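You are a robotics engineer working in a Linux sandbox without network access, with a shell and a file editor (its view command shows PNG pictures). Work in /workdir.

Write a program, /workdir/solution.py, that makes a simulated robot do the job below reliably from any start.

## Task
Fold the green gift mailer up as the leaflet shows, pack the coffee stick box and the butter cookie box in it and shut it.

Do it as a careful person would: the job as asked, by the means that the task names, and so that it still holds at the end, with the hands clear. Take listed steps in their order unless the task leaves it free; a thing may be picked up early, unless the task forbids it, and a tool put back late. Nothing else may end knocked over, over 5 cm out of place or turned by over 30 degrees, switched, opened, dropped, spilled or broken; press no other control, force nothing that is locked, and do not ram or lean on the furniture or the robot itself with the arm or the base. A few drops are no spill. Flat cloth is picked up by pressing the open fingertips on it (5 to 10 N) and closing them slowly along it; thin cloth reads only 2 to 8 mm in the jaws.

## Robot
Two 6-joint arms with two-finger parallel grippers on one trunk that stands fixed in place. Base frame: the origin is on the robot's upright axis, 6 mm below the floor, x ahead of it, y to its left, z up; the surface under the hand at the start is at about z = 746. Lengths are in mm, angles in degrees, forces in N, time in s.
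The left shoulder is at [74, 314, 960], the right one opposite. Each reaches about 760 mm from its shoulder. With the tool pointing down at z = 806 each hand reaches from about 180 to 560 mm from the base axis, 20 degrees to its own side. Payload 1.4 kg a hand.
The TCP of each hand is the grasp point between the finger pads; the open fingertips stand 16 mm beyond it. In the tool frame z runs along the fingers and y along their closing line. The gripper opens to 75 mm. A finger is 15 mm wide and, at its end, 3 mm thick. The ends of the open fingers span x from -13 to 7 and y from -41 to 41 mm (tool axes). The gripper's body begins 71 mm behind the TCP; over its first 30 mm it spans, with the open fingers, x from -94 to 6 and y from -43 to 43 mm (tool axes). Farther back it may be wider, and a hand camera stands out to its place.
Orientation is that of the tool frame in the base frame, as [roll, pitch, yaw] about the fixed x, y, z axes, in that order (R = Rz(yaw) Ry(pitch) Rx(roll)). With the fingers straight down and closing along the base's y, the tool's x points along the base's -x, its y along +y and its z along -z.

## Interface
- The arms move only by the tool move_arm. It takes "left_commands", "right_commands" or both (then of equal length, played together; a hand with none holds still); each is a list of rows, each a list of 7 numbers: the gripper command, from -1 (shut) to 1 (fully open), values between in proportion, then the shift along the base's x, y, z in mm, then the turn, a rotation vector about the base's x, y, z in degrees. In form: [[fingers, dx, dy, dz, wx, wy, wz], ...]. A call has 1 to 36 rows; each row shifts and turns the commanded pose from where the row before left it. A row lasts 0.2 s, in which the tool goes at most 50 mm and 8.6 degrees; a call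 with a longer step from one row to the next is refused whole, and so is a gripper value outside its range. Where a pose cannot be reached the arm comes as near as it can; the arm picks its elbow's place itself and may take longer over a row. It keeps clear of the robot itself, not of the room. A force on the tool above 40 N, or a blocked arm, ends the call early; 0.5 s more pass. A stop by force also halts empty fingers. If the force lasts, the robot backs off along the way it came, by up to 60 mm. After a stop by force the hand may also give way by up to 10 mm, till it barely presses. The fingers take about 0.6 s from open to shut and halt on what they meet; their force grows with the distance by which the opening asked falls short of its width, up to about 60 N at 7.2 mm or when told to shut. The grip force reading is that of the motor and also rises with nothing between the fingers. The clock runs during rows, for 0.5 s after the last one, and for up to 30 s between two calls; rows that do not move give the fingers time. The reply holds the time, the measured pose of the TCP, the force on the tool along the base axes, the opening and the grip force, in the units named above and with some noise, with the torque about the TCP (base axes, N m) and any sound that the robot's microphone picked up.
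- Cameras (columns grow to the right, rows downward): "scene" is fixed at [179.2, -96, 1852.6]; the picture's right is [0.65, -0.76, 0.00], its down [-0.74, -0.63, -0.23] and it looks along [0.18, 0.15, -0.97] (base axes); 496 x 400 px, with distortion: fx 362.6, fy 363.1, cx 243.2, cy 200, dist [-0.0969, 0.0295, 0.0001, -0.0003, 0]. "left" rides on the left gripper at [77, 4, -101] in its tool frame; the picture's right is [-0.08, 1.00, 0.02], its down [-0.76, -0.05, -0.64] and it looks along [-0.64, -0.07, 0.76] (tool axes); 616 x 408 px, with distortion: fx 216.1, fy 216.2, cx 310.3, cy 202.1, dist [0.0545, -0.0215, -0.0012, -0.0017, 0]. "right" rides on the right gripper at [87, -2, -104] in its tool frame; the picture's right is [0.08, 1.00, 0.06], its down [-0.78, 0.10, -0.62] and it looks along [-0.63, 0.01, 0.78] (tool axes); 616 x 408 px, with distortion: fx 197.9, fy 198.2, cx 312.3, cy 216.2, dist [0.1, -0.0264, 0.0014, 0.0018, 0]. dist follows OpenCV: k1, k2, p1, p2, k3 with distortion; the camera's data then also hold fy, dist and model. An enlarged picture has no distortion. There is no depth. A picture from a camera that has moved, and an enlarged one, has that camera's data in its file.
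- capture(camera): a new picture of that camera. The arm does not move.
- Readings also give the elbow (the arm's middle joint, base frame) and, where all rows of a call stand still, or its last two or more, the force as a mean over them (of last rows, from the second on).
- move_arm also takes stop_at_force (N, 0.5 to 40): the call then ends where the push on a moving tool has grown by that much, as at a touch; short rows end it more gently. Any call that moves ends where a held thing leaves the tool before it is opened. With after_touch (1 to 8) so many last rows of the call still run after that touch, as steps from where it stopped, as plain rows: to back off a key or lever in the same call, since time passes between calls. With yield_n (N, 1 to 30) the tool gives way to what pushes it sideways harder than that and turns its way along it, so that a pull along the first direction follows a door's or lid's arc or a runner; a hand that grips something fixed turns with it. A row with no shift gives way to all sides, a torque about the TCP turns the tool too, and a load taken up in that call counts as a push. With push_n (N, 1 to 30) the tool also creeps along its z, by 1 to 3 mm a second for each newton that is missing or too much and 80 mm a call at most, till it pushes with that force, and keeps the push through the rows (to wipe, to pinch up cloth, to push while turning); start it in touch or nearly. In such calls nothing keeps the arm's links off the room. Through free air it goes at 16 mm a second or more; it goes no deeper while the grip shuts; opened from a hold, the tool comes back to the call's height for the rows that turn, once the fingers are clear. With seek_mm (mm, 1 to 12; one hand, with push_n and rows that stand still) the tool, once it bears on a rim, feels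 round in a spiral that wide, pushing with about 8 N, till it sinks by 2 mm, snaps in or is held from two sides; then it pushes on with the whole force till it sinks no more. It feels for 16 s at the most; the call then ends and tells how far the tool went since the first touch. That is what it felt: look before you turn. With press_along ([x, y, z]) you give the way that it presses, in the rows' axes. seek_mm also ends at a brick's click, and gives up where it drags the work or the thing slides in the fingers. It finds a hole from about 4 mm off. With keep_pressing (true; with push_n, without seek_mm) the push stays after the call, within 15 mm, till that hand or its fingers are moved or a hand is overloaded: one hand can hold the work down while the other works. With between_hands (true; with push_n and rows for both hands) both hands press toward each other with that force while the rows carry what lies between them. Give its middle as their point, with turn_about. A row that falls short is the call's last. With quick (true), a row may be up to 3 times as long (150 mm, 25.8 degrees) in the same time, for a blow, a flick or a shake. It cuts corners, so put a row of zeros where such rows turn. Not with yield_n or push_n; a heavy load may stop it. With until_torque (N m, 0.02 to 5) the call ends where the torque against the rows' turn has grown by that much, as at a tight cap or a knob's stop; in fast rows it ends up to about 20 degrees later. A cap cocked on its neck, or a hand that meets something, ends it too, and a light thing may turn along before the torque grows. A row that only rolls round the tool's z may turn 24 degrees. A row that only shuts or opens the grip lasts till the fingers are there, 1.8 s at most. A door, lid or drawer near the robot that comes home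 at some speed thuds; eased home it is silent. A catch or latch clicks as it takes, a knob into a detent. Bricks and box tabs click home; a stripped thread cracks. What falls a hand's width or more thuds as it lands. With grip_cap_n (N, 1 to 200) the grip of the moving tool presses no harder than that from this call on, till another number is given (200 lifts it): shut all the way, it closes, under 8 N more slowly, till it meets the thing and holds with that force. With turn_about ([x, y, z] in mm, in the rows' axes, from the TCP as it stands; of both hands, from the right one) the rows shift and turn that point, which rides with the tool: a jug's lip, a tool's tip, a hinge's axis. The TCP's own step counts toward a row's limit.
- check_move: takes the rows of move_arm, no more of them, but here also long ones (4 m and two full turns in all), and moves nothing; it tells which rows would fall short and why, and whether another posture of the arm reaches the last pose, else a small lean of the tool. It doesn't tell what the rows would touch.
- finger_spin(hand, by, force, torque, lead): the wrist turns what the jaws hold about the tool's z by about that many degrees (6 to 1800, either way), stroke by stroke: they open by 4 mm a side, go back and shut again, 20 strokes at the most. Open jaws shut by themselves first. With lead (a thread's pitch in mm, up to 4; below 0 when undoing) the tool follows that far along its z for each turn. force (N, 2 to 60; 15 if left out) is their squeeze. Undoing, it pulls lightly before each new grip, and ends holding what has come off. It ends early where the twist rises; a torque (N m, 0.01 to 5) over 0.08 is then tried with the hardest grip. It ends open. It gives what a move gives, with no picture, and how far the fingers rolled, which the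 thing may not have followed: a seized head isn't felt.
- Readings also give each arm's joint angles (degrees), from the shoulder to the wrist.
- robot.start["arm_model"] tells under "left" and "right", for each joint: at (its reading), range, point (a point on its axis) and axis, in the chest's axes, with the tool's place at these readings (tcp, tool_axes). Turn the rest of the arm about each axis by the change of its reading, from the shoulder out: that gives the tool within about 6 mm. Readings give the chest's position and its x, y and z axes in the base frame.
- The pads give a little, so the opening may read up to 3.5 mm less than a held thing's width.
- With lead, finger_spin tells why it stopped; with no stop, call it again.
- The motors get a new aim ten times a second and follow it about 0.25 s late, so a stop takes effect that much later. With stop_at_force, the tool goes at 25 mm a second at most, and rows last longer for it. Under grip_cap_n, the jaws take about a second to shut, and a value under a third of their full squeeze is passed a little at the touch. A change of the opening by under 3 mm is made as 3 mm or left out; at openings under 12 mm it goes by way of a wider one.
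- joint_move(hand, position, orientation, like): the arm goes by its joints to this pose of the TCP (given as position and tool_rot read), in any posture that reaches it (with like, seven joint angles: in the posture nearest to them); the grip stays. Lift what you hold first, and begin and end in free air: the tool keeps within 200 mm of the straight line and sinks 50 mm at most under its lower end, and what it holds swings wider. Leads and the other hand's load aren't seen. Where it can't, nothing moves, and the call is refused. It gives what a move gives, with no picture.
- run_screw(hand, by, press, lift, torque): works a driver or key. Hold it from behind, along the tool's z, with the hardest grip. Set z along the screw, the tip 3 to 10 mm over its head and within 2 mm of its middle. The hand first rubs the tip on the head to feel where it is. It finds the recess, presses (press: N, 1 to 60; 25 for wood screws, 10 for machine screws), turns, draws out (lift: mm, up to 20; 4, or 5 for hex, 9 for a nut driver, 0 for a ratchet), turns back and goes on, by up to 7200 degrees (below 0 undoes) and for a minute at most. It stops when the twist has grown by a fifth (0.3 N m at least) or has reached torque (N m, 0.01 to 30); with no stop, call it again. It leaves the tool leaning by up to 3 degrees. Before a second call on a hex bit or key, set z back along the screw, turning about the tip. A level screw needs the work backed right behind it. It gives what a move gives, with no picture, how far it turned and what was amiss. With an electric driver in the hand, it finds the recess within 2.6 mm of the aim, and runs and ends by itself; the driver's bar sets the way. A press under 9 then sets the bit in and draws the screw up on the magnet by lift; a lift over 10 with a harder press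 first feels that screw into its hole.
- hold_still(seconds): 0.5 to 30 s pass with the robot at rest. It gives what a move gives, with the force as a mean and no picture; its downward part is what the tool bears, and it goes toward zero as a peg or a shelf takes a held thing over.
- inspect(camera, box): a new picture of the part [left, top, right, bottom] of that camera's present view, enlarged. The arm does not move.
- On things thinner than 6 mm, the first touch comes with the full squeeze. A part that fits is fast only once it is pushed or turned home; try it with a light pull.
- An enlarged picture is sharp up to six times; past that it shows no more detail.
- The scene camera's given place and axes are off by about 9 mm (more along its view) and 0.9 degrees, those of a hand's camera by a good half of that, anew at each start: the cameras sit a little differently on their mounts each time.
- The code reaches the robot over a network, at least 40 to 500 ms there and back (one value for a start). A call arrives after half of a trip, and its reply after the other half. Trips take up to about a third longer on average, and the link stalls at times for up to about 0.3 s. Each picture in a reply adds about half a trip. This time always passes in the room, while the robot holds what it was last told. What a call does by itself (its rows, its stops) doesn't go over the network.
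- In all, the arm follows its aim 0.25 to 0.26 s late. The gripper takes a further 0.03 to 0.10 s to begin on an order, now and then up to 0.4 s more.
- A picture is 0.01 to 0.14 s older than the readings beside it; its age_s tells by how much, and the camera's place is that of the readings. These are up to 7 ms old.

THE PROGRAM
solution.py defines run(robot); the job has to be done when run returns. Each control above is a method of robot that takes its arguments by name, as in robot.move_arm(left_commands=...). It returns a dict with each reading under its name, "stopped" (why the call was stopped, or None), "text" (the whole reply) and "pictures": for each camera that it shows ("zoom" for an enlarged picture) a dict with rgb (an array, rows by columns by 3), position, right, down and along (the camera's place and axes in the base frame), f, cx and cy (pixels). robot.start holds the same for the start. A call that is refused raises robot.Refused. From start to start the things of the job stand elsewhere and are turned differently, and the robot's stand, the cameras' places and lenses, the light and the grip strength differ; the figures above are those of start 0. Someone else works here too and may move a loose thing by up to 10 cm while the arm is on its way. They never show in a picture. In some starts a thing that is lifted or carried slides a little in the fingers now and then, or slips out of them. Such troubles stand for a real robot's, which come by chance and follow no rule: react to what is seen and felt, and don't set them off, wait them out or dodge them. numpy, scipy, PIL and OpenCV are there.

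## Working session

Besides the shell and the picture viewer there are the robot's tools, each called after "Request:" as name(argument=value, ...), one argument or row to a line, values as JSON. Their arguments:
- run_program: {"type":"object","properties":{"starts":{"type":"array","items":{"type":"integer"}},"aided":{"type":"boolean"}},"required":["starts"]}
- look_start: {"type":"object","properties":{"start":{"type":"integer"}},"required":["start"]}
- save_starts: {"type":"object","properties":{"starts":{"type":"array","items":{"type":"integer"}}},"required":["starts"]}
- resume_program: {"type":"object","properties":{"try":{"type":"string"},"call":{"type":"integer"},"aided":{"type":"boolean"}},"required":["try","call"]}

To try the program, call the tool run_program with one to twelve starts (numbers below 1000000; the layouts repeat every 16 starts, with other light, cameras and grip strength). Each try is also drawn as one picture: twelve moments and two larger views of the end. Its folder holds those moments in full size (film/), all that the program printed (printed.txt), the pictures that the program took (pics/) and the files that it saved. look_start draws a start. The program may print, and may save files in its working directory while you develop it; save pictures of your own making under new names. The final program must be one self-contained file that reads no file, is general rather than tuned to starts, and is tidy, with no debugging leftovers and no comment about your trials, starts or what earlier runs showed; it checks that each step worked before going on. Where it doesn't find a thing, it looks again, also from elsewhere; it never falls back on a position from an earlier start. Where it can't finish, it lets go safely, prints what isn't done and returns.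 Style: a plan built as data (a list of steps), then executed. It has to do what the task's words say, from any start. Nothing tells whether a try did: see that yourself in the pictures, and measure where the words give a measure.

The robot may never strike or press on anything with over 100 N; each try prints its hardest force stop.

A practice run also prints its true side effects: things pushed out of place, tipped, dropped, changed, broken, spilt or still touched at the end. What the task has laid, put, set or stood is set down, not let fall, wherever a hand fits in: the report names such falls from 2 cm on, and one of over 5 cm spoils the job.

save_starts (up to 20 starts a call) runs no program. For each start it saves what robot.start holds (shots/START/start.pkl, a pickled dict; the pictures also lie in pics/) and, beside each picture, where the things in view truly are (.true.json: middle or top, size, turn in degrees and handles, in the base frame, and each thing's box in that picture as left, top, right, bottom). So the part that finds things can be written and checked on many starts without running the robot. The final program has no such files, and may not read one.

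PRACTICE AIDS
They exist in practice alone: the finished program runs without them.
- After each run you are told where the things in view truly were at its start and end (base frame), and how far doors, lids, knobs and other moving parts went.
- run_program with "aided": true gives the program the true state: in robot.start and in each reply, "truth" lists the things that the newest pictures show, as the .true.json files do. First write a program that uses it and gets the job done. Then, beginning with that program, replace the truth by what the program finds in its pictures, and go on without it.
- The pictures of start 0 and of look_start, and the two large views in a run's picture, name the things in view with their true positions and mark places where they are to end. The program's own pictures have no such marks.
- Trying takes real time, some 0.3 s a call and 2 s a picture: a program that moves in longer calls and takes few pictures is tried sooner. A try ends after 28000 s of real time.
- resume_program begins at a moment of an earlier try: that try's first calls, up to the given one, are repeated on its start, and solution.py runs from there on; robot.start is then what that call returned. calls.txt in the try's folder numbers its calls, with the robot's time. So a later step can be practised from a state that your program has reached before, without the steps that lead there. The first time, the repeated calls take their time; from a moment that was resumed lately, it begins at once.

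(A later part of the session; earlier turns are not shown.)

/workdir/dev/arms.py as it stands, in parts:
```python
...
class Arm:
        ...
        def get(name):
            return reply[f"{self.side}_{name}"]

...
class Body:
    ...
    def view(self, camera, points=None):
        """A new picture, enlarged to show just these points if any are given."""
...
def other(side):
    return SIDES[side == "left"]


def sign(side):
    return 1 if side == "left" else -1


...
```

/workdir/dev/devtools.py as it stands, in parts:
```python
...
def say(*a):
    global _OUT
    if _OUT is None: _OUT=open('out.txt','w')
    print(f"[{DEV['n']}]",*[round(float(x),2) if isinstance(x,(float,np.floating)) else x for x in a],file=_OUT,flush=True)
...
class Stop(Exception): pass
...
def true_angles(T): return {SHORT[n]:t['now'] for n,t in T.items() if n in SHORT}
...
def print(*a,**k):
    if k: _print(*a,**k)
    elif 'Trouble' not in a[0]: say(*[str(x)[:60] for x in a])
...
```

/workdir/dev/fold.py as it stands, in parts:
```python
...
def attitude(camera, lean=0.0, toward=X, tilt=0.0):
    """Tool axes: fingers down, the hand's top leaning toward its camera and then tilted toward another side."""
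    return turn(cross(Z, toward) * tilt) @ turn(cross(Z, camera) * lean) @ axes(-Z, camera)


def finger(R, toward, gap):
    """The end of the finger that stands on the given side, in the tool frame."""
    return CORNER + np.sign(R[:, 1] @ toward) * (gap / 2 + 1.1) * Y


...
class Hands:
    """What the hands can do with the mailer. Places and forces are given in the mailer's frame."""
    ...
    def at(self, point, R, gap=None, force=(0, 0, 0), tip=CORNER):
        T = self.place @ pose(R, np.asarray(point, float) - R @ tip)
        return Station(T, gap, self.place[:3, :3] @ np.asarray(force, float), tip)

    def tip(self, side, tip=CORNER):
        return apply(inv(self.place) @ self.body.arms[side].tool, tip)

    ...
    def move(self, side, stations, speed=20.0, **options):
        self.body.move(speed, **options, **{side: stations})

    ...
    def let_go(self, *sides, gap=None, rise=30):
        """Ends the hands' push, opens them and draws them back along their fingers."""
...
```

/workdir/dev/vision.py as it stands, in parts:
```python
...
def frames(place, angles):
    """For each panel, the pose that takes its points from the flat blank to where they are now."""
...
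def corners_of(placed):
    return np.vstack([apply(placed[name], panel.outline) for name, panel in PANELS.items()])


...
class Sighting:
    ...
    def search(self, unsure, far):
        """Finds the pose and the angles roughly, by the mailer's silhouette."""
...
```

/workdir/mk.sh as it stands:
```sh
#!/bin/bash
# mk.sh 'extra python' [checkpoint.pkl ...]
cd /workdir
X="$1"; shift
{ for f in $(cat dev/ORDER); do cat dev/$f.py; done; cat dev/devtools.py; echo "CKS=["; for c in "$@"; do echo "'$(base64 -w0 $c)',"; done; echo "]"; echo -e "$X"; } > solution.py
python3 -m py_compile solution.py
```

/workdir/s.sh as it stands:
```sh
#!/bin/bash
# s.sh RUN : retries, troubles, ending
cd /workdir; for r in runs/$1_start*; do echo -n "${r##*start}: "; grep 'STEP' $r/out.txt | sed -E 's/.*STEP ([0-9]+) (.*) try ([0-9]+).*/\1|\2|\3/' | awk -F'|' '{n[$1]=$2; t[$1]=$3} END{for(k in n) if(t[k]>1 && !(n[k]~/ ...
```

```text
truly, at the start (base frame, mm): green gift mailer middle [324.0, 22.0, 738.0], turned -109.0 degrees; coffee stick box middle [399.0, 351.0, 746.0], turned 67.0 degrees; green gift mailer inside top [327.0, 21.0, 740.0], turned -109.0 degrees; butter cookie box middle [390.0, -252.0, 746.0], turned 15.0 degrees; green gift mailer right outer wall middle [285.0, -91.0, 738.0], turned to -0.0 degrees (shut 90.0, open 0.0); green gift mailer right wall top middle [274.0, -124.0, 738.0], turned to 0.0 degrees (shut 90.0, open 0.0); green gift mailer right front ear middle [209.0, -53.0, 738.0], turned to -0.0 degrees (shut 90.0, open 0.0); green gift mailer left front ear middle [279.0, 152.0, 738.0], turned to -0.0 degrees (shut 90.0, open 0.0); green gift mailer right inner wall middle [262.0, -157.0, 738.0], turned to 0.0 degrees (shut 90.0, open 0.0);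 green gift mailer right back ear middle [368.0, -108.0, 738.0], turned to 0.0 degrees (shut 90.0, open 0.0); green gift mailer front wall middle [243.0, 50.0, 738.0], turned to 0.0 degrees (shut 90.0, open 0.0); green gift mailer left outer wall middle [363.0, 136.0, 738.0], turned to -0.0 degrees (shut 90.0, open 0.0); green gift mailer left wall top middle [374.0, 169.0, 738.0], turned to 0.0 degrees (shut 90.0, open 0.0); green gift mailer left inner wall middle [385.0, 201.0, 738.0], turned to 0.0 degrees (shut 90.0, open 0.0); green gift mailer back wall middle [405.0, -5.0, 738.0], turned to -0.0 degrees (shut 90.0, open 0.0); green gift mailer left back ear middle [438.0, 98.0, 738.0], turned to 0.0 degrees (shut 90.0, open 0.0)
truly, at the end (base frame, mm): green gift mailer middle [389.0, 5.0, 738.0], turned -92.0 degrees; yellow station plug middle [414.0, -490.0, 742.0], turned 83.0 degrees; purple station plug middle [409.0, -524.0, 742.0], turned 83.0 degrees; red station plug middle [418.0, -455.0, 742.0], turned 83.0 degrees; green station plug middle [545.0, 418.0, 743.0], turned 92.0 degrees; blue station plug middle [549.0, 543.0, 742.0], turned -128.0 degrees; green gift mailer left wall top middle [392.0, 90.0, 802.0], turned to 81.5 degrees (shut 90.0, open 0.0); green gift mailer left outer wall middle [392.0, 93.0, 770.0], turned to 89.6 degrees (shut 90.0, open 0.0); green gift mailer left inner wall middle [392.0, 86.0, 771.0], turned to 97.8 degrees (shut 90.0, open 0.0); green gift mailer right wall top middle [386.0, -80.0, 802.0], turned to 80.6 degrees (shut 90.0, open 0.0); green gift mailer left lid wing middle [393.0, 79.0, 776.0], turned to 95.8 degrees (shut 90.0, open 0.0)
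truly, parts that move: green gift mailer right outer wall turns from 90 (shut) to 0 (open) degrees: -0 at the start, -0.3 to 90.4 on the way, 89.6 at the end; green gift mailer right wall top turns from 90 (shut) to 0 (open) degrees: 0 at the start, -0.1 to 99.2 on the way, 80.6 at the end; green gift mailer right front ear turns from 90 (shut) to 0 (open) degrees: -0 at the start, -71.7 to 158.1 on the way, 89.5 at the end; green gift mailer left front ear turns from 90 (shut) to 0 (open) degrees: -0 at the start, -71.7 to 156.2 on the way, 89.5 at the end; green gift mailer right inner wall turns from 90 (shut) to 0 (open) degrees: 0 at the start, 0 to 103.5 on the way, 98.7 at the end; green gift mailer right back ear turns from 90 (shut) to 0 (open) degrees: 0 at the start, 0 to 155 on the way, 89.5 at the end; green gift mailer front wall turns from 90 (shut) to 0 (open) degrees: 0 at the start, 0 to 159.1 on the way, 89.4 at the end; green gift mailer left outer wall turns from 90 (shut) to 0 (open) degrees: -0 at the start, -0 to 90.4 on the way, 89.6 at the end

start 90: the program ran to its end; ended at 1085 s after 887 calls; force stops 0; side effects: none; picture: runs/058_start90/film.png
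truly, at the start (base frame, mm): green gift mailer middle [347.0, -35.0, 750.0], turned -77.0 degrees; coffee stick box middle [418.0, 221.0, 758.0], turned 95.0 degrees; green gift mailer inside top [351.0, -34.0, 751.0], turned -77.0 degrees; butter cookie box middle [390.0, -391.0, 758.0], turned 34.0 degrees; green gift mailer right wall top middle [382.0, -186.0, 750.0], turned to 0.0 degrees (shut 90.0, open 0.0); green gift mailer left front ear middle [241.0, 53.0, 750.0], turned to -0.0 degrees (shut 90.0, open 0.0); green gift mailer right outer wall middle [374.0, -152.0, 750.0], turned to -0.0 degrees (shut 90.0, open 0.0); green gift mailer right inner wall middle [389.0, -219.0, 750.0], turned to 0.0 degrees (shut 90.0, open 0.0); green gift mailer left outer wall middle [321.0, 82.0, 750.0], turned to -0.0 degrees (shut 90.0, open 0.0); green gift mailer right front ear middle [289.0, -159.0, 750.0], turned to -0.0 degrees (shut 90.0, open 0.0); green gift mailer left wall top middle [313.0, 116.0, 750.0], turned to 0.0 degrees (shut 90.0, open 0.0); green gift mailer front wall middle [264.0, -54.0, 750.0], turned to 0.0 degrees (shut 90.0, open 0.0); green gift mailer left inner wall middle [306.0, 150.0, 750.0], turned to 0.0 degrees (shut 90.0, open 0.0); green gift mailer right back ear middle [453.0, -122.0, 750.0], turned to 0.0 degrees (shut 90.0, open 0.0); green gift mailer left back ear middle [405.0, 90.0, 750.0], turned to 0.0 degrees (shut 90.0, open 0.0); green gift mailer back wall middle [431.0, -16.0, 750.0], turned to -0.0 degrees (shut 90.0, open 0.0)
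truly, at the end (base frame, mm): green gift mailer middle [388.0, 2.0, 750.0], turned -89.0 degrees; red station plug middle [476.0, -535.0, 753.0], turned 87.0 degrees; yellow station plug middle [475.0, -570.0, 753.0], turned 87.0 degrees; purple station plug middle [473.0, -605.0, 753.0], turned 87.0 degrees; green station plug middle [513.0, 373.0, 753.0], turned 94.0 degrees; blue station plug middle [573.0, 472.0, 753.0], turned -152.0 degrees; green gift mailer right wall top middle [390.0, -83.0, 813.0], turned to 82.3 degrees (shut 90.0, open 0.0); green gift mailer left wall top middle [386.0, 87.0, 813.0], turned to 82.0 degrees (shut 90.0, open 0.0); green gift mailer right outer wall middle [390.0, -87.0, 781.0], turned to 89.6 degrees (shut 90.0, open 0.0)
truly, parts that move: green gift mailer right wall top turns from 90 (shut) to 0 (open) degrees: 0 at the start, -0.1 to 99.3 on the way, 82.3 at the end; green gift mailer left front ear turns from 90 (shut) to 0 (open) degrees: -0 at the start, -69.7 to 157.2 on the way, 89.5 at the end; green gift mailer right outer wall turns from 90 (shut) to 0 (open) degrees: -0 at the start, -0.3 to 90.4 on the way, 89.6 at the end; green gift mailer right inner wall turns from 90 (shut) to 0 (open) degrees: 0 at the start, 0 to 111.9 on the way, 97 at the end; green gift mailer left outer wall turns from 90 (shut) to 0 (open) degrees: -0 at the start, -0.4 to 90.4 on the way, 89.6 at the end; green gift mailer right front ear turns from 90 (shut) to 0 (open) degrees: -0 at the start, -69.7 to 157.5 on the way, 89.6 at the end; green gift mailer left wall top turns from 90 (shut) to 0 (open) degrees: 0 at the start, -0.1 to 99.2 on the way, 82 at the end; green gift mailer front wall turns from 90 (shut) to 0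 (open) degrees: 0 at the start, 0 to 158.4 on the way, 89.3 at the end

start 93: the program ran to its end; ended at 1076 s after 858 calls; force stops 0; side effects: none; picture: runs/058_start93/film.png
truly, at the start (base frame, mm): green gift mailer middle [454.0, 33.0, 734.0], turned -111.0 degrees; coffee stick box middle [515.0, 337.0, 742.0], turned -44.0 degrees; green gift mailer inside top [457.0, 32.0, 735.0], turned -111.0 degrees; butter cookie box middle [521.0, -323.0, 742.0], turned -14.0 degrees; green gift mailer right front ear middle [336.0, -39.0, 734.0], turned to -0.0 degrees (shut 90.0, open 0.0); green gift mailer right inner wall middle [387.0, -144.0, 734.0], turned to 0.0 degrees (shut 90.0, open 0.0); green gift mailer right wall top middle [399.0, -112.0, 734.0], turned to 0.0 degrees (shut 90.0, open 0.0); green gift mailer right outer wall middle [411.0, -79.0, 734.0], turned to -0.0 degrees (shut 90.0, open 0.0); green gift mailer right back ear middle [494.0, -98.0, 734.0], turned to 0.0 degrees (shut 90.0, open 0.0); green gift mailer front wall middle [374.0, 63.0, 734.0], turned to 0.0 degrees (shut 90.0, open 0.0); green gift mailer back wall middle [534.0, 3.0, 734.0], turned to -0.0 degrees (shut 90.0, open 0.0); green gift mailer right lid wing middle [577.0, -121.0, 734.0], turned to 0.0 degrees (shut 90.0, open 0.0); green station plug middle [659.0, 492.0, 738.0], turned -98.0 degrees; green gift mailer left front ear middle [414.0, 165.0, 734.0], turned to -0.0 degrees (shut 90.0, open 0.0); blue station plug middle [670.0, 529.0, 738.0], turned -130.0 degrees; green gift mailer lid middle [612.0, -27.0, 734.0], turned to -0.0 degrees (shut 90.0, open 0.0)
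truly, at the end (base frame, mm): green gift mailer middle [412.0, 5.0, 734.0], turned -88.0 degrees; red station plug middle [605.0, -475.0, 738.0], turned 89.0 degrees; yellow station plug middle [604.0, -510.0, 738.0], turned 89.0 degrees; purple station plug middle [603.0, -545.0, 738.0], turned 89.0 degrees
truly, parts that move: green gift mailer right front ear turns from 90 (shut) to 0 (open) degrees: -0 at the start, -73.3 to 155.2 on the way, 89.5 at the end; green gift mailer right inner wall turns from 90 (shut) to 0 (open) degrees: 0 at the start, 0 to 105.7 on the way, 97.5 at the end; green gift mailer right wall top turns from 90 (shut) to 0 (open) degrees: 0 at the start, -0.1 to 99.5 on the way, 81.8 at the end; green gift mailer right outer wall turns from 90 (shut) to 0 (open) degrees: -0 at the start, -2.2 to 90.4 on the way, 89.6 at the end; green gift mailer right back ear turns from 90 (shut) to 0 (open) degrees: 0 at the start, 0 to 153 on the way, 89.5 at the end; green gift mailer front wall turns from 90 (shut) to 0 (open) degrees: 0 at the start, 0 to 159.6 on the way, 89.3 at the end; green gift mailer back wall turns from 90 (shut) to 0 (open) degrees: -0 at the start, -0 to 91.2 on the way, 91 at the end; green gift mailer right lid wing turns from 90 (shut) to 0 (open) degrees: 0 at the start, 0 to 169 on the way, 95.1 at the end

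start 97: the program ran to its end; ended at 1425 s after 929 calls; force stops 0; side effects: none; picture: runs/058_start97/film.png
truly, at the start (base frame, mm): green gift mailer middle [332.0, 165.0, 749.0], turned -98.0 degrees; coffee stick box middle [378.0, 493.0, 757.0], turned -121.0 degrees; green gift mailer inside top [336.0, 165.0, 750.0], turned -98.0 degrees; butter cookie box middle [423.0, -135.0, 757.0], turned 26.0 degrees; green gift mailer right inner wall middle [308.0, -22.0, 749.0], turned to 0.0 degrees (shut 90.0, open 0.0); green gift mailer right wall top middle [312.0, 12.0, 749.0], turned to 0.0 degrees (shut 90.0, open 0.0); green gift mailer right outer wall middle [317.0, 46.0, 749.0], turned to -0.0 degrees (shut 90.0, open 0.0); green gift mailer right front ear middle [235.0, 69.0, 749.0], turned to -0.0 degrees (shut 90.0, open 0.0); green gift mailer right back ear middle [402.0, 46.0, 749.0], turned to 0.0 degrees (shut 90.0, open 0.0); green gift mailer front wall middle [248.0, 177.0, 749.0], turned to 0.0 degrees (shut 90.0, open 0.0); blue station plug middle [391.0, 685.0, 752.0], turned -80.0 degrees; green station plug middle [428.0, 642.0, 753.0], turned 142.0 degrees; green gift mailer back wall middle [417.0, 154.0, 749.0], turned to -0.0 degrees (shut 90.0, open 0.0); green gift mailer right lid wing middle [487.0, 44.0, 749.0], turned to 0.0 degrees (shut 90.0, open 0.0); green gift mailer lid middle [500.0, 143.0, 749.0], turned to -0.0 degrees (shut 90.0, open 0.0); green gift mailer left front ear middle [263.0, 284.0, 749.0], turned to -0.0 degrees (shut 90.0, open 0.0)
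truly, at the end (base frame, mm): green gift mailer middle [386.0, 6.0, 749.0], turned -89.0 degrees; green station plug middle [428.0, 642.0, 753.0], turned 142.0 degrees; blue station plug middle [391.0, 685.0, 752.0], turned -80.0 degrees; purple station plug middle [575.0, -337.0, 752.0], turned 100.0 degrees; yellow station plug middle [569.0, -303.0, 752.0], turned 100.0 degrees; green gift mailer left wall top middle [384.0, 91.0, 812.0], turned to 82.1 degrees (shut 90.0, open 0.0); red station plug middle [563.0, -269.0, 752.0], turned 100.0 degrees; green gift mailer left outer wall middle [384.0, 94.0, 780.0], turned to 89.6 degrees (shut 90.0, open 0.0); green gift mailer left inner wall middle [384.0, 87.0, 782.0], turned to 97.2 degrees (shut 90.0, open 0.0); green gift mailer left lid wing middle [385.0, 80.0, 787.0], turned to 95.8 degrees (shut 90.0, open 0.0)
truly, parts that move: green gift mailer right inner wall turns from 90 (shut) to 0 (open) degrees: 0 at the start, 0 to 107.6 on the way, 98.9 at the end; green gift mailer right wall top turns from 90 (shut) to 0 (open) degrees: 0 at the start, -0.1 to 99.3 on the way, 80.4 at the end; green gift mailer right outer wall turns from 90 (shut) to 0 (open) degrees: -0 at the start, -0 to 90.4 on the way, 89.6 at the end; green gift mailer right front ear turns from 90 (shut) to 0 (open) degrees: -0 at the start, -70.9 to 158.1 on the way, 89.5 at the end; green gift mailer right back ear turns from 90 (shut) to 0 (open) degrees: 0 at the start, 0 to 155.2 on the way, 89.5 at the end; green gift mailer front wall turns from 90 (shut) to 0 (open) degrees: 0 at the start, 0 to 158.9 on the way, 89.3 at the end; green gift mailer back wall turns from 90 (shut) to 0 (open) degrees: -0 at the start, -0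 to 91.2 on the way, 91 at the end; green gift mailer right lid wing turns from 90 (shut) to 0 (open) degrees: 0 at the start, -0.4 to 166.4 on the way, 95 at the end

start 99: the program ran to its end; ended at 1196 s after 997 calls; force stops 0; side effects: none; picture: runs/058_start99/film.png
truly, at the start (base frame, mm): green gift mailer middle [380.0, 197.0, 740.0], turned -83.0 degrees; coffee stick box middle [462.0, 466.0, 748.0], turned -170.0 degrees; green gift mailer inside top [384.0, 197.0, 741.0], turned -83.0 degrees; butter cookie box middle [526.0, -121.0, 748.0], turned 44.0 degrees; green gift mailer left inner wall middle [358.0, 384.0, 740.0], turned to 0.0 degrees (shut 90.0, open 0.0); green gift mailer left wall top middle [362.0, 350.0, 740.0], turned to 0.0 degrees (shut 90.0, open 0.0); green gift mailer left front ear middle [284.0, 295.0, 740.0], turned to -0.0 degrees (shut 90.0, open 0.0); green gift mailer left outer wall middle [366.0, 316.0, 740.0], turned to -0.0 degrees (shut 90.0, open 0.0); yellow station plug middle [611.0, -332.0, 744.0], turned 97.0 degrees; red station plug middle [607.0, -297.0, 744.0], turned 97.0 degrees; purple station plug middle [615.0, -367.0, 744.0], turned 97.0 degrees; green gift mailer left back ear middle [451.0, 314.0, 740.0], turned to 0.0 degrees (shut 90.0, open 0.0); green station plug middle [522.0, 623.0, 744.0], turned 148.0 degrees; green gift mailer front wall middle [295.0, 187.0, 740.0], turned to 0.0 degrees (shut 90.0, open 0.0)
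truly, at the end (base frame, mm): green gift mailer middle [393.0, 2.0, 740.0], turned -91.0 degrees; blue station plug middle [489.0, 665.0, 744.0], turned -83.0 degrees; green station plug middle [522.0, 623.0, 744.0], turned 148.0 degrees; purple station plug middle [615.0, -367.0, 744.0], turned 97.0 degrees; yellow station plug middle [611.0, -332.0, 744.0], turned 97.0 degrees; red station plug middle [607.0, -297.0, 744.0], turned 97.0 degrees; green gift mailer right wall top middle [392.0, -83.0, 803.0], turned to 90.1 degrees (shut 90.0, open 0.0); green gift mailer right outer wall middle [392.0, -87.0, 772.0], turned to 89.6 degrees (shut 90.0, open 0.0); green gift mailer right lid wing middle [394.0, -74.0, 777.0], turned to 93.6 degrees (shut 90.0, open 0.0); green gift mailer left wall top middle [394.0, 87.0, 803.0], turned to 81.2 degrees (shut 90.0, open 0.0)
truly, parts that move: green gift mailer left inner wall turns from 90 (shut) to 0 (open) degrees: 0 at the start, 0 to 106.2 on the way, 98.1 at the end; green gift mailer left wall top turns from 90 (shut) to 0 (open) degrees: 0 at the start, -0.1 to 99.1 on the way, 81.2 at the end; green gift mailer left front ear turns from 90 (shut) to 0 (open) degrees: -0 at the start, -71.2 to 157 on the way, 89.5 at the end; green gift mailer left outer wall turns from 90 (shut) to 0 (open) degrees: -0 at the start, -0.1 to 90.4 on the way, 89.6 at the end; green gift mailer left back ear turns from 90 (shut) to 0 (open) degrees: 0 at the start, 0 to 159 on the way, 89.5 at the end; green gift mailer front wall turns from 90 (shut) to 0 (open) degrees: 0 at the start, 0 to 159 on the way, 89.4 at the end; green gift mailer left lid wing turns from 90 (shut) to 0 (open) degrees: 0 at the start, -0.5 to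 168 on the way, 94.8 at the end; green gift mailer back wall turns from 90 (shut) to 0 (open) degrees: -0 at the start, -0.1 to 91.2 on the way, 91 at the end

start 103: the program ran to its end; ended at 1218 s after 997 calls; force stops 0; side effects: none; picture: runs/058_start103/film.png
truly, at the start (base frame, mm): green gift mailer middle [476.0, 193.0, 747.0], turned -77.0 degrees; coffee stick box middle [549.0, 512.0, 755.0], turned 91.0 degrees; green gift mailer inside top [480.0, 194.0, 748.0], turned -77.0 degrees; butter cookie box middle [535.0, -143.0, 755.0], turned -154.0 degrees; green gift mailer left inner wall middle [435.0, 377.0, 747.0], turned to 0.0 degrees (shut 90.0, open 0.0); green gift mailer left front ear middle [370.0, 280.0, 747.0], turned to -0.0 degrees (shut 90.0, open 0.0); green gift mailer left wall top middle [442.0, 344.0, 747.0], turned to 0.0 degrees (shut 90.0, open 0.0); green gift mailer left outer wall middle [450.0, 310.0, 747.0], turned to -0.0 degrees (shut 90.0, open 0.0); yellow station plug middle [690.0, -316.0, 750.0], turned 98.0 degrees; purple station plug middle [695.0, -351.0, 750.0], turned 98.0 degrees; red station plug middle [685.0, -281.0, 750.0], turned 98.0 degrees
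truly, at the end (base frame, mm): green gift mailer middle [431.0, 6.0, 747.0], turned -89.0 degrees; green station plug middle [579.0, 611.0, 750.0], turned 127.0 degrees; blue station plug middle [552.0, 724.0, 750.0], turned -99.0 degrees
truly, parts that move: green gift mailer left inner wall turns from 90 (shut) to 0 (open) degrees: 0 at the start, 0 to 109.6 on the way, 97.1 at the end; green gift mailer left front ear turns from 90 (shut) to 0 (open) degrees: -0 at the start, -68.3 to 158 on the way, 89.5 at the end; green gift mailer left wall top turns from 90 (shut) to 0 (open) degrees: 0 at the start, -0.1 to 99.1 on the way, 82.2 at the end; green gift mailer left outer wall turns from 90 (shut) to 0 (open) degrees: -0 at the start, -0.3 to 90.4 on the way, 89.6 at the end; green gift mailer left back ear turns from 90 (shut) to 0 (open) degrees: 0 at the start, 0 to 154.9 on the way, 89.5 at the end; green gift mailer left lid wing turns from 90 (shut) to 0 (open) degrees: 0 at the start, -1.6 to 166.6 on the way, 93.6 at the end; green gift mailer front wall turns from 90 (shut) to 0 (open) degrees: 0 at the start, 0 to 158.2 on the way, 89.4 at the end; green gift mailer back wall turns from 90 (shut) to 0 (open) degrees: -0 at the start, -0 to 91.2 on the way, 91 at the end
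```

```bash
cd /workdir; ./s.sh 058 | cut -c1-330; for s in 85; do grep -A60 "right side wall try 1" runs/058_start$s/out.txt | grep -v "fol \[" | cut -c1-170 | head -40; done
```

```text
103: slide blank before robot x2;  front wall x2; lock right side wall x2; 
    [711] TROUBLE the tabs of the right side wall did not click
    [995] LOOK 0.77 moved [0.6 0.4 0.3] err [ 1.3 1.2 0. -0.4] lid 86/nan tuck 86/nan
82: slide blank before robot x2;  front wall x5; 
    [963] LOOK 0.73 moved [-0.1 0.4 -0. ] err [ 1.8 0.4 0. -0. ] lid 87/nan tuck 87/nan
85: slide blank before robot x2;  front wall x2; lock right side wall x4; 
    [671] TROUBLE the tabs of the right side wall did not click
    [712] TROUBLE the tabs of the right side wall did not click
    [751] TROUBLE the tabs of the right side wall did not click
    [788] TROUBLE the tabs of the right side wall did not click
    [798] Not done: raise and lock the right side wall; straighten the tray; pac
89: slide blank before robot x3;  front wall x2; lock right side wall x2; pack coffee box x2; 
    [740] TROUBLE the tabs of the right side wall did not click
    [818] TROUBLE the coffee stick box is not where it was
    [1032] LOOK 0.83 moved [ 0.5 1.1 -0. ] err [ 2. -0. 0. -0.1] lid 96/91 tuck 84/88
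90: slide blank before robot x2; straighten tray x2; 
    [885] LOOK 0.74 moved [-0.7 1.8 0.4] err [ 2.1 0.2 0. -0.2] lid 96/nan tuck 87/nan
91: get cookie box out of way x2; slide blank before robot x2; 
    [899] LOOK 0.79 moved [ 0.8 -0.1 0.1] err [ 1.6 -0.4 0. -0.1] lid 96/nan tuck 79/nan
92: slide blank before robot x2;  front wall x3; 
    [920] LOOK 0.8 moved [0.9 1.3 0.1] err [ 1.1 0.6 0. -0.1] lid 96/nan tuck 84/nan
93: slide blank before robot x2; 
    [856] LOOK 0.77 moved [1.1 0.1 0.2] err [1.6 0.3 0. 0.2] lid 96/nan tuck 84/nan
94: slide blank before robot x2;  left back ear x2;  front wall x2; 
    [906] LOOK 0.82 moved [1. 0.1 0.1] err [1.9 0.1 0. 0.3] lid 86/nan tuck 85/nan
95:  front wall x2; 
    [854] LOOK 0.78 moved [ 0.6 -0.1 -0. ] err [ 1.2 0.4 0. -0.1] lid 96/nan tuck 84/nan
97: slide blank before robot x2;  front wall x3; 
    [927] LOOK 0.76 moved [-0.7 2.2 1. ] err [1.7 0. 0. 0. ] lid 86/nan tuck 86/nan
99: slide blank before robot x2;  front wall x2; lock right side wall x2; 
    [741] TROUBLE the tabs of the right side wall did not click
    [995] LOOK 0.81 moved [1.1 1.9 0.2] err [2.5 0.1 0. 0.2] lid 96/nan tuck 84/nan Rtop 82/90! Rinner 98/89!
[587] STEP 22 raise and lock the right side wall try 1 time 743.0 real 1091
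[591]   squared [ 10.8 -89.5  28.5]
[599] PEEK rocked moved [-2.7  2.7  9.   0.1] tilt 5 lid=0
[621] PEEK curled moved [-2.2  3.   0.   0.3] tilt 0 Rbe=90 Router=90 Rtop=99 Rinner=50
[623]   seat 20 5 60 2 18.7 [-17.7 -77.7  22.9]
[624]   seat 20 8 60 2 16.4 [-17.8 -78.8  23.2]
[625]   seat 20 10 60 2 14.4 [-17.5 -80.   23.3]
[629]   seat 10 0 60 2 8.6 [-14.8 -79.4  22.3]
[630]   seat 10 0 15 8 8.6 [-16.1 -78.4  21.6]
[632]   seat 10 0 15 16 8.6 [-17.3 -78.2  20.8]
[633]   seat 10 0 11 18 8.6 [-17.8 -78.1  20.4]
[635]   seat 10 0 60 2 8.6 [-14.6 -79.7  22.3]
[636]   seat 10 0 15 8 8.6 [-15.4 -79.2  21.7]
[638]   seat 10 0 15 16 8.6 [-16.9 -77.9  20.7]
[639]   seat 10 0 11 18 8.6 [-17.5 -77.9  20.4]
[641]   seat 10 0 60 4 8.6 [-14.4 -79.5  22.1]
[671] TROUBLE the tabs of the right side wall did not click
[674] PEEK trouble moved [2.6 8.1 0.  1.4] tilt 0 Rtop=70 Rinner=109
[682] LOOK 0.66 moved [3.7 8.5 1.1] err [ 1.1  0.4  0.  -0.2] Router 88/90 Rtop 78/70 Rinner 102/109
[683] STEP 22 raise and lock the right side wall try 2 time 841.9 real 1263
[712] TROUBLE the tabs of the right side wall did not click
[715] PEEK trouble moved [4.3 4.7 0.  1.7] tilt 0 back=87 lid=0 Rtop=70 Rinner=108
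[721] LOOK 0.69 moved [5.4 5.6 1.3] err [ 1.1  0.8  0.  -0.4] Router 89/90 Rtop 75/70 Rinner 103/108
[722] STEP 22 raise and lock the right side wall try 3 time 878.3 real 1307
[751] TROUBLE the tabs of the right side wall did not click
[754] PEEK trouble moved [2.2 3.  0.  0.9] tilt 0 back=87 lid=0 Rtop=70 Rinner=107
[760] LOOK 0.66 moved [3.5 3.8 0.7] err [ 1.5  0.8  0.  -0.2] Router 88/90 Rtop 81/70 Rinner 98/107
[761] STEP 22 raise and lock the right side wall try 4 time 914.6 real 1349
[788] TROUBLE the tabs of the right side wall did not click
[791] PEEK trouble moved [3.6 3.4 0.  1.5] tilt 0 back=87 lid=0 Rtop=70 Rinner=107
[797] LOOK 0.71 moved [4.6 4.  1. ] err [ 1.   0.4  0.  -0.5] Router 89/90 Rtop 77/70 Rinner 100/107
[798] Not done: raise and lock the right side wall; straighten the tray; pac
[798] END real 1391
```

```bash
cd /workdir && cat > /tmp/seat.py <<'EOF'
import glob,sys,re
for d in [x for p in sys.argv[2:] for x in sorted(glob.glob(f'/workdir/runs/{p}*'))]:
    on=False; out=''
    for l in open(d+'/out.txt'):
        if 'STEP' in l:
            on=f'lock the {sys.argv[1]} side' in l
            if on and 'try 1' not in l: out+='\n      | '
        if not on: continue
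        if 'PEEK curled' in l or 'PEEK trouble' in l: out+=' '.join(re.findall(r'[LR](?:outer|top|inner)=\d+',l)).replace('outer','o').replace('inner','i').replace('top','t')+' : '
        m=re.search(r'seat (\d+) (\d+) (\d+) (\d+) ([\d.]+) \[(.*)\]',l)
        if m: p=[float(x) for x in m[6].split()]; out+=(f't{m[2]}' if m[1]!='10' else f'{m[3]}/{m[4]}')+f'={m[5]}({abs(p[1]):.0f},{p[2]:.0f}) '
        if 'click' in l and 'NOTE' in l: out+='C'*l.count('click')+' '
        if 'TROUBLE' in l: out+='TROUBLE '
    print(d[-12:].strip('/s'),out[:420])
EOF
python3 /tmp/seat.py right 057 058; echo; python3 /tmp/seat.py left 058
```

```text
057_start83 Ro=90 Rt=99 Ri=46 : t4=16.1(80,28) t8=13.3(80,28) t10=12.7(81,28) 60/2=8.7(82,28) 15/8=9.0(83,27) CC 15/16=9.2(83,21) 60/4=8.7(83,22) 
057_start84 Ro=90 Rt=98 Ri=50 : t4=9.0(85,23) 60/2=8.7(85,22) 15/8=9.0(86,22) CC 15/16=9.0(85,20) 60/4=8.7(85,22) 
057_start85 TROUBLE Ro=90 Rt=99 Ri=43 : TROUBLE Ro=90 Rt=99 Ri=46 : 
      | TROUBLE Ro=90 Rt=99 Ri=46 : 
057_start86 Ro=90 Rt=99 Ri=48 : t4=16.3(76,27) t8=12.7(78,27) 60/2=8.7(80,26) 15/8=9.1(80,25) CC 15/16=9.3(80,19) 60/4=8.7(80,20) 
057_start87 Ro=90 Rt=99 Ri=51 : t4=15.3(80,22) t8=10.3(82,22) 60/2=8.6(84,21) 15/8=9.0(84,21) CC 15/16=9.0(84,19) 60/4=8.6(84,21) 
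057_start88 Ro=90 Rt=99 Ri=49 : t4=9.2(81,25) 60/2=8.6(82,25) 15/8=8.9(81,24) CC 15/16=9.2(82,23) 60/4=8.6(82,24) 
057_start89 Ro=90 Rt=99 Ri=51 : t4=14.4(78,25) t8=11.8(80,26) 60/2=8.7(82,25) 15/8=9.1(82,24) CC 15/16=9.1(82,22) 60/4=8.7(82,24) 
057_start91 
057_start92 Ro=90 Rt=99 Ri=48 : t4=15.4(79,27) t8=12.4(81,27) 60/2=8.5(83,26) 15/8=9.0(83,26) CC 15/16=9.2(83,21) 60/4=8.5(83,22) 
057_start94 Ro=90 Rt=99 Ri=46 : t4=16.7(80,27) t8=12.7(82,28) 60/2=8.6(84,27) 15/8=8.9(84,26) CC 15/16=9.2(84,24) 60/4=8.6(84,25) 
057_start95 Ro=90 Rt=99 Ri=48 : t4=16.2(76,25) t8=12.6(78,26) 60/2=8.6(80,25) 15/8=9.0(80,24) CC 15/16=9.0(80,22) 60/4=8.6(80,23) 
057_start96 Ro=89 Rt=98 Ri=52 : t4=13.3(79,25) t8=11.5(81,24) 60/2=8.6(83,23) 15/8=9.0(82,23) 15/16=9.0(83,21) CC 11/18=9.4(83,18) 60/4=8.6(83,18) 
058_start103 Ro=90 Rt=99 Ri=48 : t5=19.1(77,24) t8=17.2(78,24) t10=15.3(78,24) 60/2=8.6(78,24) 15/8=8.6(78,22) 15/16=8.6(78,21) 11/18=8.6(78,21) 60/2=8.6(78,24) 15/8=8.6(78,23) 15/16=8.7(78,21) 11/18=8.7(78,21) 60/4=8.7(78,23) TROUBLE Ro=35 Rt=56 Ri=66 : 
      | Ro=88 Rt=70 Ri=80 : t5=9.1(85,20) 60/2=8.5(84,20) 15/8=9.0(84,19) 15/16=9.0(85,17) CC 11/18=9.5(86,7) 60/4=8.5(85,9) 
058_start82 Ro=90 Rt=99 Ri=49 : t5=18.2(78,25) t8=16.0(79,25) t10=14.4(80,25) 60/2=8.6(76,24) 15/8=9.0(76,23) CC 15/16=9.0(76,22) 60/4=8.6(76,23) 
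058_start85 Ro=90 Rt=99 Ri=50 : t5=18.7(78,23) t8=16.4(79,23) t10=14.4(80,23) 60/2=8.6(79,22) 15/8=8.6(78,22) 15/16=8.6(78,21) 11/18=8.6(78,20) 60/2=8.6(80,22) 15/8=8.6(79,22) 15/16=8.6(78,21) 11/18=8.6(78,20) 60/4=8.6(80,22) TROUBLE Rt=70 Ri=109 : 
      | TROUBLE Rt=70 Ri=108 : 
      | TROUBLE Rt=70 Ri=107 : 
      | TROUBLE Rt=70 Ri=107 : 
058_start89 Ro=90 Rt=99 Ri=50 : t5=18.6(77,25) t8=16.7(78,25) t10=15.6(78,25) 60/2=8.4(77,25) 15/8=8.4(77,25) 15/16=8.4(78,24) 11/18=8.4(77,24) 60/2=8.4(77,25) 15/8=8.4(77,25) 15/16=8.4(78,24) 11/18=8.4(78,23) 60/4=8.4(77,25) TROUBLE Ro=43 Rt=57 Ri=64 : 
      | Ro=88 Rt=70 Ri=81 : t5=9.5(83,22) 60/2=8.7(82,21) 15/8=9.1(82,21) 15/16=9.1(83,20) CC 11/18=9.1(83,16) 60/4=8.4(83,17) 
058_start90 Ro=90 Rt=99 Ri=48 : t5=19.5(76,24) t8=17.0(76,25) t10=15.5(77,25) 60/2=13.3(73,25) 15/8=13.1(74,24) 15/16=13.1(75,23) 11/18=13.1(75,22) 60/2=8.3(75,24) 15/8=9.0(75,24) 15/16=9.0(76,22) CC 11/18=9.3(77,19) 60/4=8.6(76,21) 
058_start91 Ro=90 Rt=99 Ri=50 : t5=19.0(77,22) t8=16.1(78,22) t10=14.8(80,22) 60/2=8.5(80,22) 15/8=8.8(81,21) 15/16=8.8(81,20) CC 11/18=9.2(81,18) 60/4=8.6(80,19) 
058_start92 Ro=90 Rt=99 Ri=51 : t5=18.4(78,22) t8=15.0(80,22) t10=13.6(80,22) 60/2=8.5(80,22) 15/8=9.0(80,21) CC 15/16=9.2(80,19) 60/4=8.5(80,20) 
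058_start93 Ro=90 Rt=99 Ri=50 : t5=18.6(77,22) t8=15.8(79,22) t10=14.9(79,22) 60/2=8.4(80,22) 15/8=9.0(80,22) 15/16=9.0(81,21) CC 11/18=9.6(82,18) 60/4=8.4(81,18) 
058_start94 Ro=90 Rt=99 Ri=50 : t5=18.6(76,24) t8=16.2(78,24) t10=15.1(79,25) 60/2=8.4(77,24) 15/8=8.9(77,24) 15/16=8.9(78,22) CC 11/18=9.2(79,16) 60/4=8.4(78,17) 
058_start95 Ro=89 Rt=98 Ri=52 : t5=17.6(78,23) t8=14.8(79,24) t10=14.0(79,24) 60/2=8.4(80,23) 15/8=8.8(81,23) 15/16=9.0(81,21) CC 11/18=9.2(81,18) 60/4=8.6(80,19) 
058_start97 Ro=90 Rt=99 Ri=47 : t5=19.4(78,24) t8=16.3(79,25) t10=14.7(81,25) 60/2=8.3(75,25) 15/8=9.0(76,24) CC 15/16=9.1(76,21) 60/4=8.6(76,23) 
058_start99 Ro=90 Rt=99 Ri=48 : t5=18.9(78,26) t8=17.1(79,27) t10=15.5(79,27) 60/2=8.7(74,27) 15/8=8.7(74,26) 15/16=8.7(74,25) 11/18=8.7(74,25) 60/2=8.7(73,27) 15/8=8.7(74,26) 15/16=8.7(75,25) 11/18=8.7(75,25) 60/4=8.7(75,26) TROUBLE Rt=76 Ri=103 : 
      | CC 

058_start103 Lo=90 Lt=99 Li=48 : t5=12.3(76,26) 60/2=8.7(78,25) 15/8=9.1(79,24) CC 15/16=9.2(79,22) 60/4=8.8(79,24) 
058_start82 Lo=90 Lt=99 Li=50 : t5=10.6(80,26) 60/2=9.0(81,25) 15/8=9.3(82,25) CC 15/16=9.3(83,21) 60/4=9.0(82,21) 
058_start85 Lo=90 Lt=99 Li=49 : t5=14.0(77,25) t8=12.1(78,25) 60/2=9.0(80,25) 15/8=9.0(81,24) CC 15/16=9.4(82,22) 60/4=9.0(81,23) 
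058_start89 Lo=90 Lt=99 Li=46 : t5=14.4(77,28) t8=12.9(78,28) 60/2=12.2(77,28) 15/8=12.2(78,27) 15/16=12.2(79,26) 11/18=12.2(80,23) 60/2=8.7(82,24) 15/8=9.1(82,23) 15/16=9.1(82,22) CC 11/18=9.5(83,19) 60/4=8.7(82,20) 
058_start90 Lo=90 Lt=99 Li=48 : t5=15.8(77,27) t8=13.4(78,27) t10=13.0(78,27) 60/2=9.0(80,27) 15/8=9.1(80,26) CC 15/16=9.3(80,24) 60/4=9.0(80,26) 
058_start91 Lo=90 Lt=99 Li=47 : t5=13.8(79,26) t8=12.3(80,26) 60/2=8.8(82,25) 15/8=9.0(82,24) 15/16=9.1(83,22) CC 11/18=9.4(83,19) 60/4=8.7(82,21) 
058_start92 Lo=90 Lt=99 Li=48 : t5=15.2(76,25) t8=13.1(77,26) t10=12.9(77,26) 60/2=8.7(80,25) 15/8=9.2(80,24) CC 15/16=9.2(80,21) 60/4=8.7(80,23) 
058_start93 Lo=90 Lt=99 Li=47 : t5=14.6(78,27) t8=13.0(79,27) t10=12.4(80,27) 60/2=8.7(82,26) 15/8=9.0(81,26) CC 15/16=9.3(82,24) 60/4=9.0(82,26) 
058_start94 Lo=90 Lt=99 Li=48 : t5=12.7(77,25) 60/2=9.5(79,25) 15/8=9.2(79,24) CC 15/16=9.5(79,21) 60/4=8.9(80,23) 
058_start95 Lo=90 Lt=99 Li=45 : t5=15.6(76,27) t8=13.6(77,28) t10=13.4(77,28) 60/2=9.2(79,27) 15/8=9.6(79,26) 15/16=9.4(79,25) CC 11/18=9.6(80,22) 60/4=9.0(80,23) 
058_start97 Lo=89 Lt=98 Li=54 : t5=10.4(79,24) 60/2=9.0(80,24) 15/8=9.1(80,23) 15/16=9.1(80,22) CC 11/18=9.4(80,18) 60/4=8.8(80,19) 
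058_start99 Lo=90 Lt=99 Li=48 : t5=13.9(75,26) t8=12.4(77,26) 60/2=8.7(79,25) 15/8=9.0(79,24) CC 15/16=9.3(79,22) 60/4=8.7(79,24) 
```

```bash
cd /workdir; python3 /tmp/seat.py left 057 | cut -c1-200 | head -16; grep -A42 "right side wall try 1" runs/058_start85/out.txt | grep  "fol \[" | tail -5; grep -A42 "right side wall try 1" runs/057_start89/out.txt | grep  "fol \[\|seat\|PEEK c" | tail -12;  grep -A42 "right side wall try 1" runs/058_start89/out.txt | grep  "fol \[\|seat\|PEEK c" | tail -18 | head -10
```

```text
057_start83 Lo=90 Lt=99 Li=49 : t4=9.0(81,27) 60/2=8.5(81,27) 15/8=9.0(82,26) CC 15/16=9.2(82,23) 60/4=8.7(81,25) 
057_start84 Lo=90 Lt=98 Li=53 : t4=9.3(78,27) 60/2=8.7(79,27) 15/8=9.0(80,26) CC 15/16=9.3(80,25) 60/4=8.7(80,26) 
057_start85 Lo=90 Lt=99 Li=49 : t4=9.0(79,26) 60/2=8.6(80,26) 15/8=9.0(81,25) CC 15/16=9.4(81,20) 60/4=8.6(81,21) 
057_start86 Lo=90 Lt=99 Li=49 : t4=9.1(81,26) 60/2=8.6(82,27) 15/8=9.1(83,26) CC 15/16=9.1(83,22) 60/4=8.6(83,22) 
057_start87 Lo=89 Lt=98 Li=52 : t4=9.2(78,27) 60/2=8.8(79,26) 15/8=9.0(79,26) 15/16=9.2(80,23) CC 11/18=9.4(79,16) 60/4=8.8(79,18) 
057_start88 Lo=90 Lt=99 Li=51 : t4=10.0(78,28) 60/2=8.9(78,28) 15/8=9.2(78,27) 15/16=9.2(79,25) CC 11/18=9.5(80,22) 60/4=8.9(78,26) 
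057_start89 TROUBLE Lo=81 Lt=88 Li=20 : 
      | Lo=90 Lt=99 Li=47 : t4=12.9(81,31) 60/2=8.7(84,30) 15/8=9.1(84,29) CC 15/16=9.1(85,26) 60/4=8.7(84,28) 
057_start91 
057_start92 TROUBLE Lo=91 Lt=97 : 
      | Lo=90 Lt=99 Li=46 : t4=9.7(82,28) 60/2=9.0(84,27) CC 15/8=9.2(84,26) 60/4=8.7(84,27) 
057_start94 Lo=90 Lt=98 Li=54 : t4=9.2(78,26) 60/2=8.9(78,26) 15/8=8.9(78,25) 15/16=8.9(79,23) 11/18=8.9(80,23) 60/2=8.6(78,26) 15/8=8.6(78,25) 15/16=8.6(80,23) 11/18=8.6(80,23) 60/4=8.6(78,25) TROUBL
      | Lo=90 Lt=68 Li=82 : t4=8.6(85,21) 60/2=8.4(85,21) 15/8=8.9(85,19) 15/16=8.9(86,18) 11/18=9.2(86,12) 60/2=8.4(86,14) 15/8=8.9(85,13) 15/16=8.9(86,12) CC 11/18=9.2(86,10) 60/4=8.4(86,12) 
057_start95 TROUBLE Lo=78 Lt=93 Li=11 : 
      | Lo=90 Lt=99 Li=46 : t4=14.8(82,29) t8=12.6(83,29) 60/2=12.0(82,29) 15/8=12.2(82,28) 15/16=12.0(82,27) 11/18=12.0(83,25) 60/2=8.6(84,27) 15/8=8.8(84,26) 15/16=8.8(84,25) CC 11/18=9.2(84,23) 60/
057_start96 Lo=90 Lt=99 Li=48 : t4=9.7(79,28) 60/2=8.6(80,28) 15/8=9.0(80,27) 15/16=9.0(80,26) CC 11/18=9.4(81,24) 60/4=9.0(80,27) 
[615]   fol [-18.  -41.9  68.3] [-0.6 -0.9 -0. ] 1.25 45.2
[616]   fol [-18.  -41.3  58.9] [-0.2  0.3  0.9] 1.6 45.2
[617]   fol [-18.  -43.5  47.3] [0.3 1.2 1.8] 2.32 42.1
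[618]   fol [-18.  -48.7  36.5] [0.  2.5 2.4] 3.24 38.2
[619]   fol [-18.  -56.7  27.3] [ 0.   4.1 -0.2] 4.31 32.0
[711]   fol [-18.  -41.9  68.3] [-2.5 -0.1 -0.3] 1.75 45.2
[712]   fol [-18.  -41.3  58.9] [-2.9  1.9  0.8] 2.14 45.2
[713]   fol [-18.  -43.5  47.3] [-2.5  2.2  1.1] 2.84 42.2
[714]   fol [-18.  -48.7  36.5] [-2.7  3.1  1.1] 3.63 38.0
[715]   fol [-18.  -56.7  27.3] [-3.3  3.5  0.1] 4.45 30.4
[717] PEEK curled moved [ 0.7  4.3  0.  -0.2] tilt 0 Rbe=90 Router=90 Rtop=99 Rinner=51
[719]   seat 20 4 60 2 14.4 [-21.5 -78.3  25.3]
[720]   seat 20 8 60 2 11.8 [-21.1 -79.9  25.7]
[722]   seat 10 0 60 2 8.7 [-20.9 -82.   24.9]
[723]   seat 10 0 15 8 9.1 [-21.7 -82.3  24.4]
[725]   seat 10 0 15 16 9.1 [-22.6 -82.2  22.3]
[727]   seat 10 0 60 4 8.7 [-21.  -82.3  23.6]
[691]   fol [-18.  -48.7  36.5] [-0.8  3.4  2.8] 3.36 38.4
[692]   fol [-18.  -56.7  27.3] [-0.3  4.3 -0.1] 4.52 30.4
[694] PEEK curled moved [-0.9  4.4  0.  -0.2] tilt 0 Rbe=90 Router=90 Rtop=99 Rinner=50
[696]   seat 20 5 60 2 18.6 [-16.4 -76.6  25.1]
[697]   seat 20 8 60 2 16.7 [-16.6 -77.5  25.2]
[698]   seat 20 10 60 2 15.6 [-16.4 -78.1  25.3]
[702]   seat 10 0 60 2 8.4 [-10.6 -76.6  25.1]
[703]   seat 10 0 15 8 8.4 [-11.  -77.1  24.6]
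[705]   seat 10 0 15 16 8.4 [-12.2 -77.5  23.7]
[706]   seat 10 0 11 18 8.4 [-12.9 -76.7  23.6]
```

```bash
cd /workdir && ls runs/058_start85 | grep -v ck_; sed -n '622,634p' runs/058_start85/calls.txt | cut -c1-330
```

```text
calls.txt
film
film.png
log.pkl
out.txt
pics
printed.txt
solution.py
622 778.2 s move_arm
623 779.0 s move_arm
624 780.0 s move_arm
625 781.5 s move_arm
626 782.6 s move_arm
627 785.0 s move_arm
628 786.5 s move_arm
629 787.3 s move_arm
630 788.3 s move_arm
631 789.3 s move_arm
632 790.1 s move_arm
633 791.1 s move_arm
634 792.1 s move_arm
```

```bash
cd /workdir && cat > /tmp/x1.py <<'EOF'
STOP_AT="straighten the tray"
def tr(job,side):
    job.body.view('scene',corners_of(frames(job.place,{})));job.body.view(side); A=true_angles(DEV['truth'])
    return [A.get(f'{side} {n}') for n in('outer','top','inner','front ear','back ear')]+[A.get('front'),DEV['truth'].get('',{}).get('tilt')]
def seat(self, side):
    s, arm = sign(side), self.body.arms[side]
    def pinch(width, tilt, squeeze, press, gap=0, z=18):
        R = attitude(-X, 23, s * Y, tilt)
        self.move(side, [self.at((-12, s * 90.6, z), R, gap, -press * Z, finger(R, s * Y, width))] * 2, 6, squeeze=squeeze)
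        say('  seat', width, tilt, squeeze, press, arm.opening, self.tip(side), self.body.reply[side+'_gripper_force'], tr(self,side))
        if self.body.clicks>=2: raise Stop()
    for tilt in (5, 8, 10):
        pinch(20, tilt, 60, 2)
    self.let_go(other(side), gap=30, rise=60)
    for squeeze, press in ((60, 2), (15, 8), (15, 16), (11, 18),(60,2)):
        pinch(10, 0, squeeze, press)
    for tilt in (-5,5,0): pinch(10,tilt,60,2)
    for squeeze, press in ((15, 8), (15, 16), (11, 18),(5,18),(60,2)):
        pinch(10, 0, squeeze, press)
    pinch(16,0,60,0,16,14)
    for squeeze, press in ((60, 2),(60,2), (15, 8), (15, 16), (11, 18),(60,2)):
        pinch(10, 0, squeeze, press,0,14)
    raise Stop()
Hands.seat=seat
EOF
./mk.sh "$(cat /tmp/x1.py)" runs/058_start85/ck_587.pkl runs/058_start89/ck_$(grep "right side wall try 1" runs/058_start89/out.txt | sed 's/^\[\([0-9]*\).*/\1/').pkl runs/058_start103/ck_$(grep "right side wall try 1" runs/058_start103/out.txt | sed 's/^\[\([0-9]*\).*/\1/').pkl; grep "right side wall try 1" runs/058_start{89,103,99}/out.txt
```

```text
runs/058_start89/out.txt:[658] STEP 22 raise and lock the right side wall try 1 time 1037.7 real 1412
runs/058_start103/out.txt:[620] STEP 22 raise and lock the right side wall try 1 time 770.7 real 1129
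runs/058_start99/out.txt:[648] STEP 22 raise and lock the right side wall try 1 time 785.0 real 1120
```

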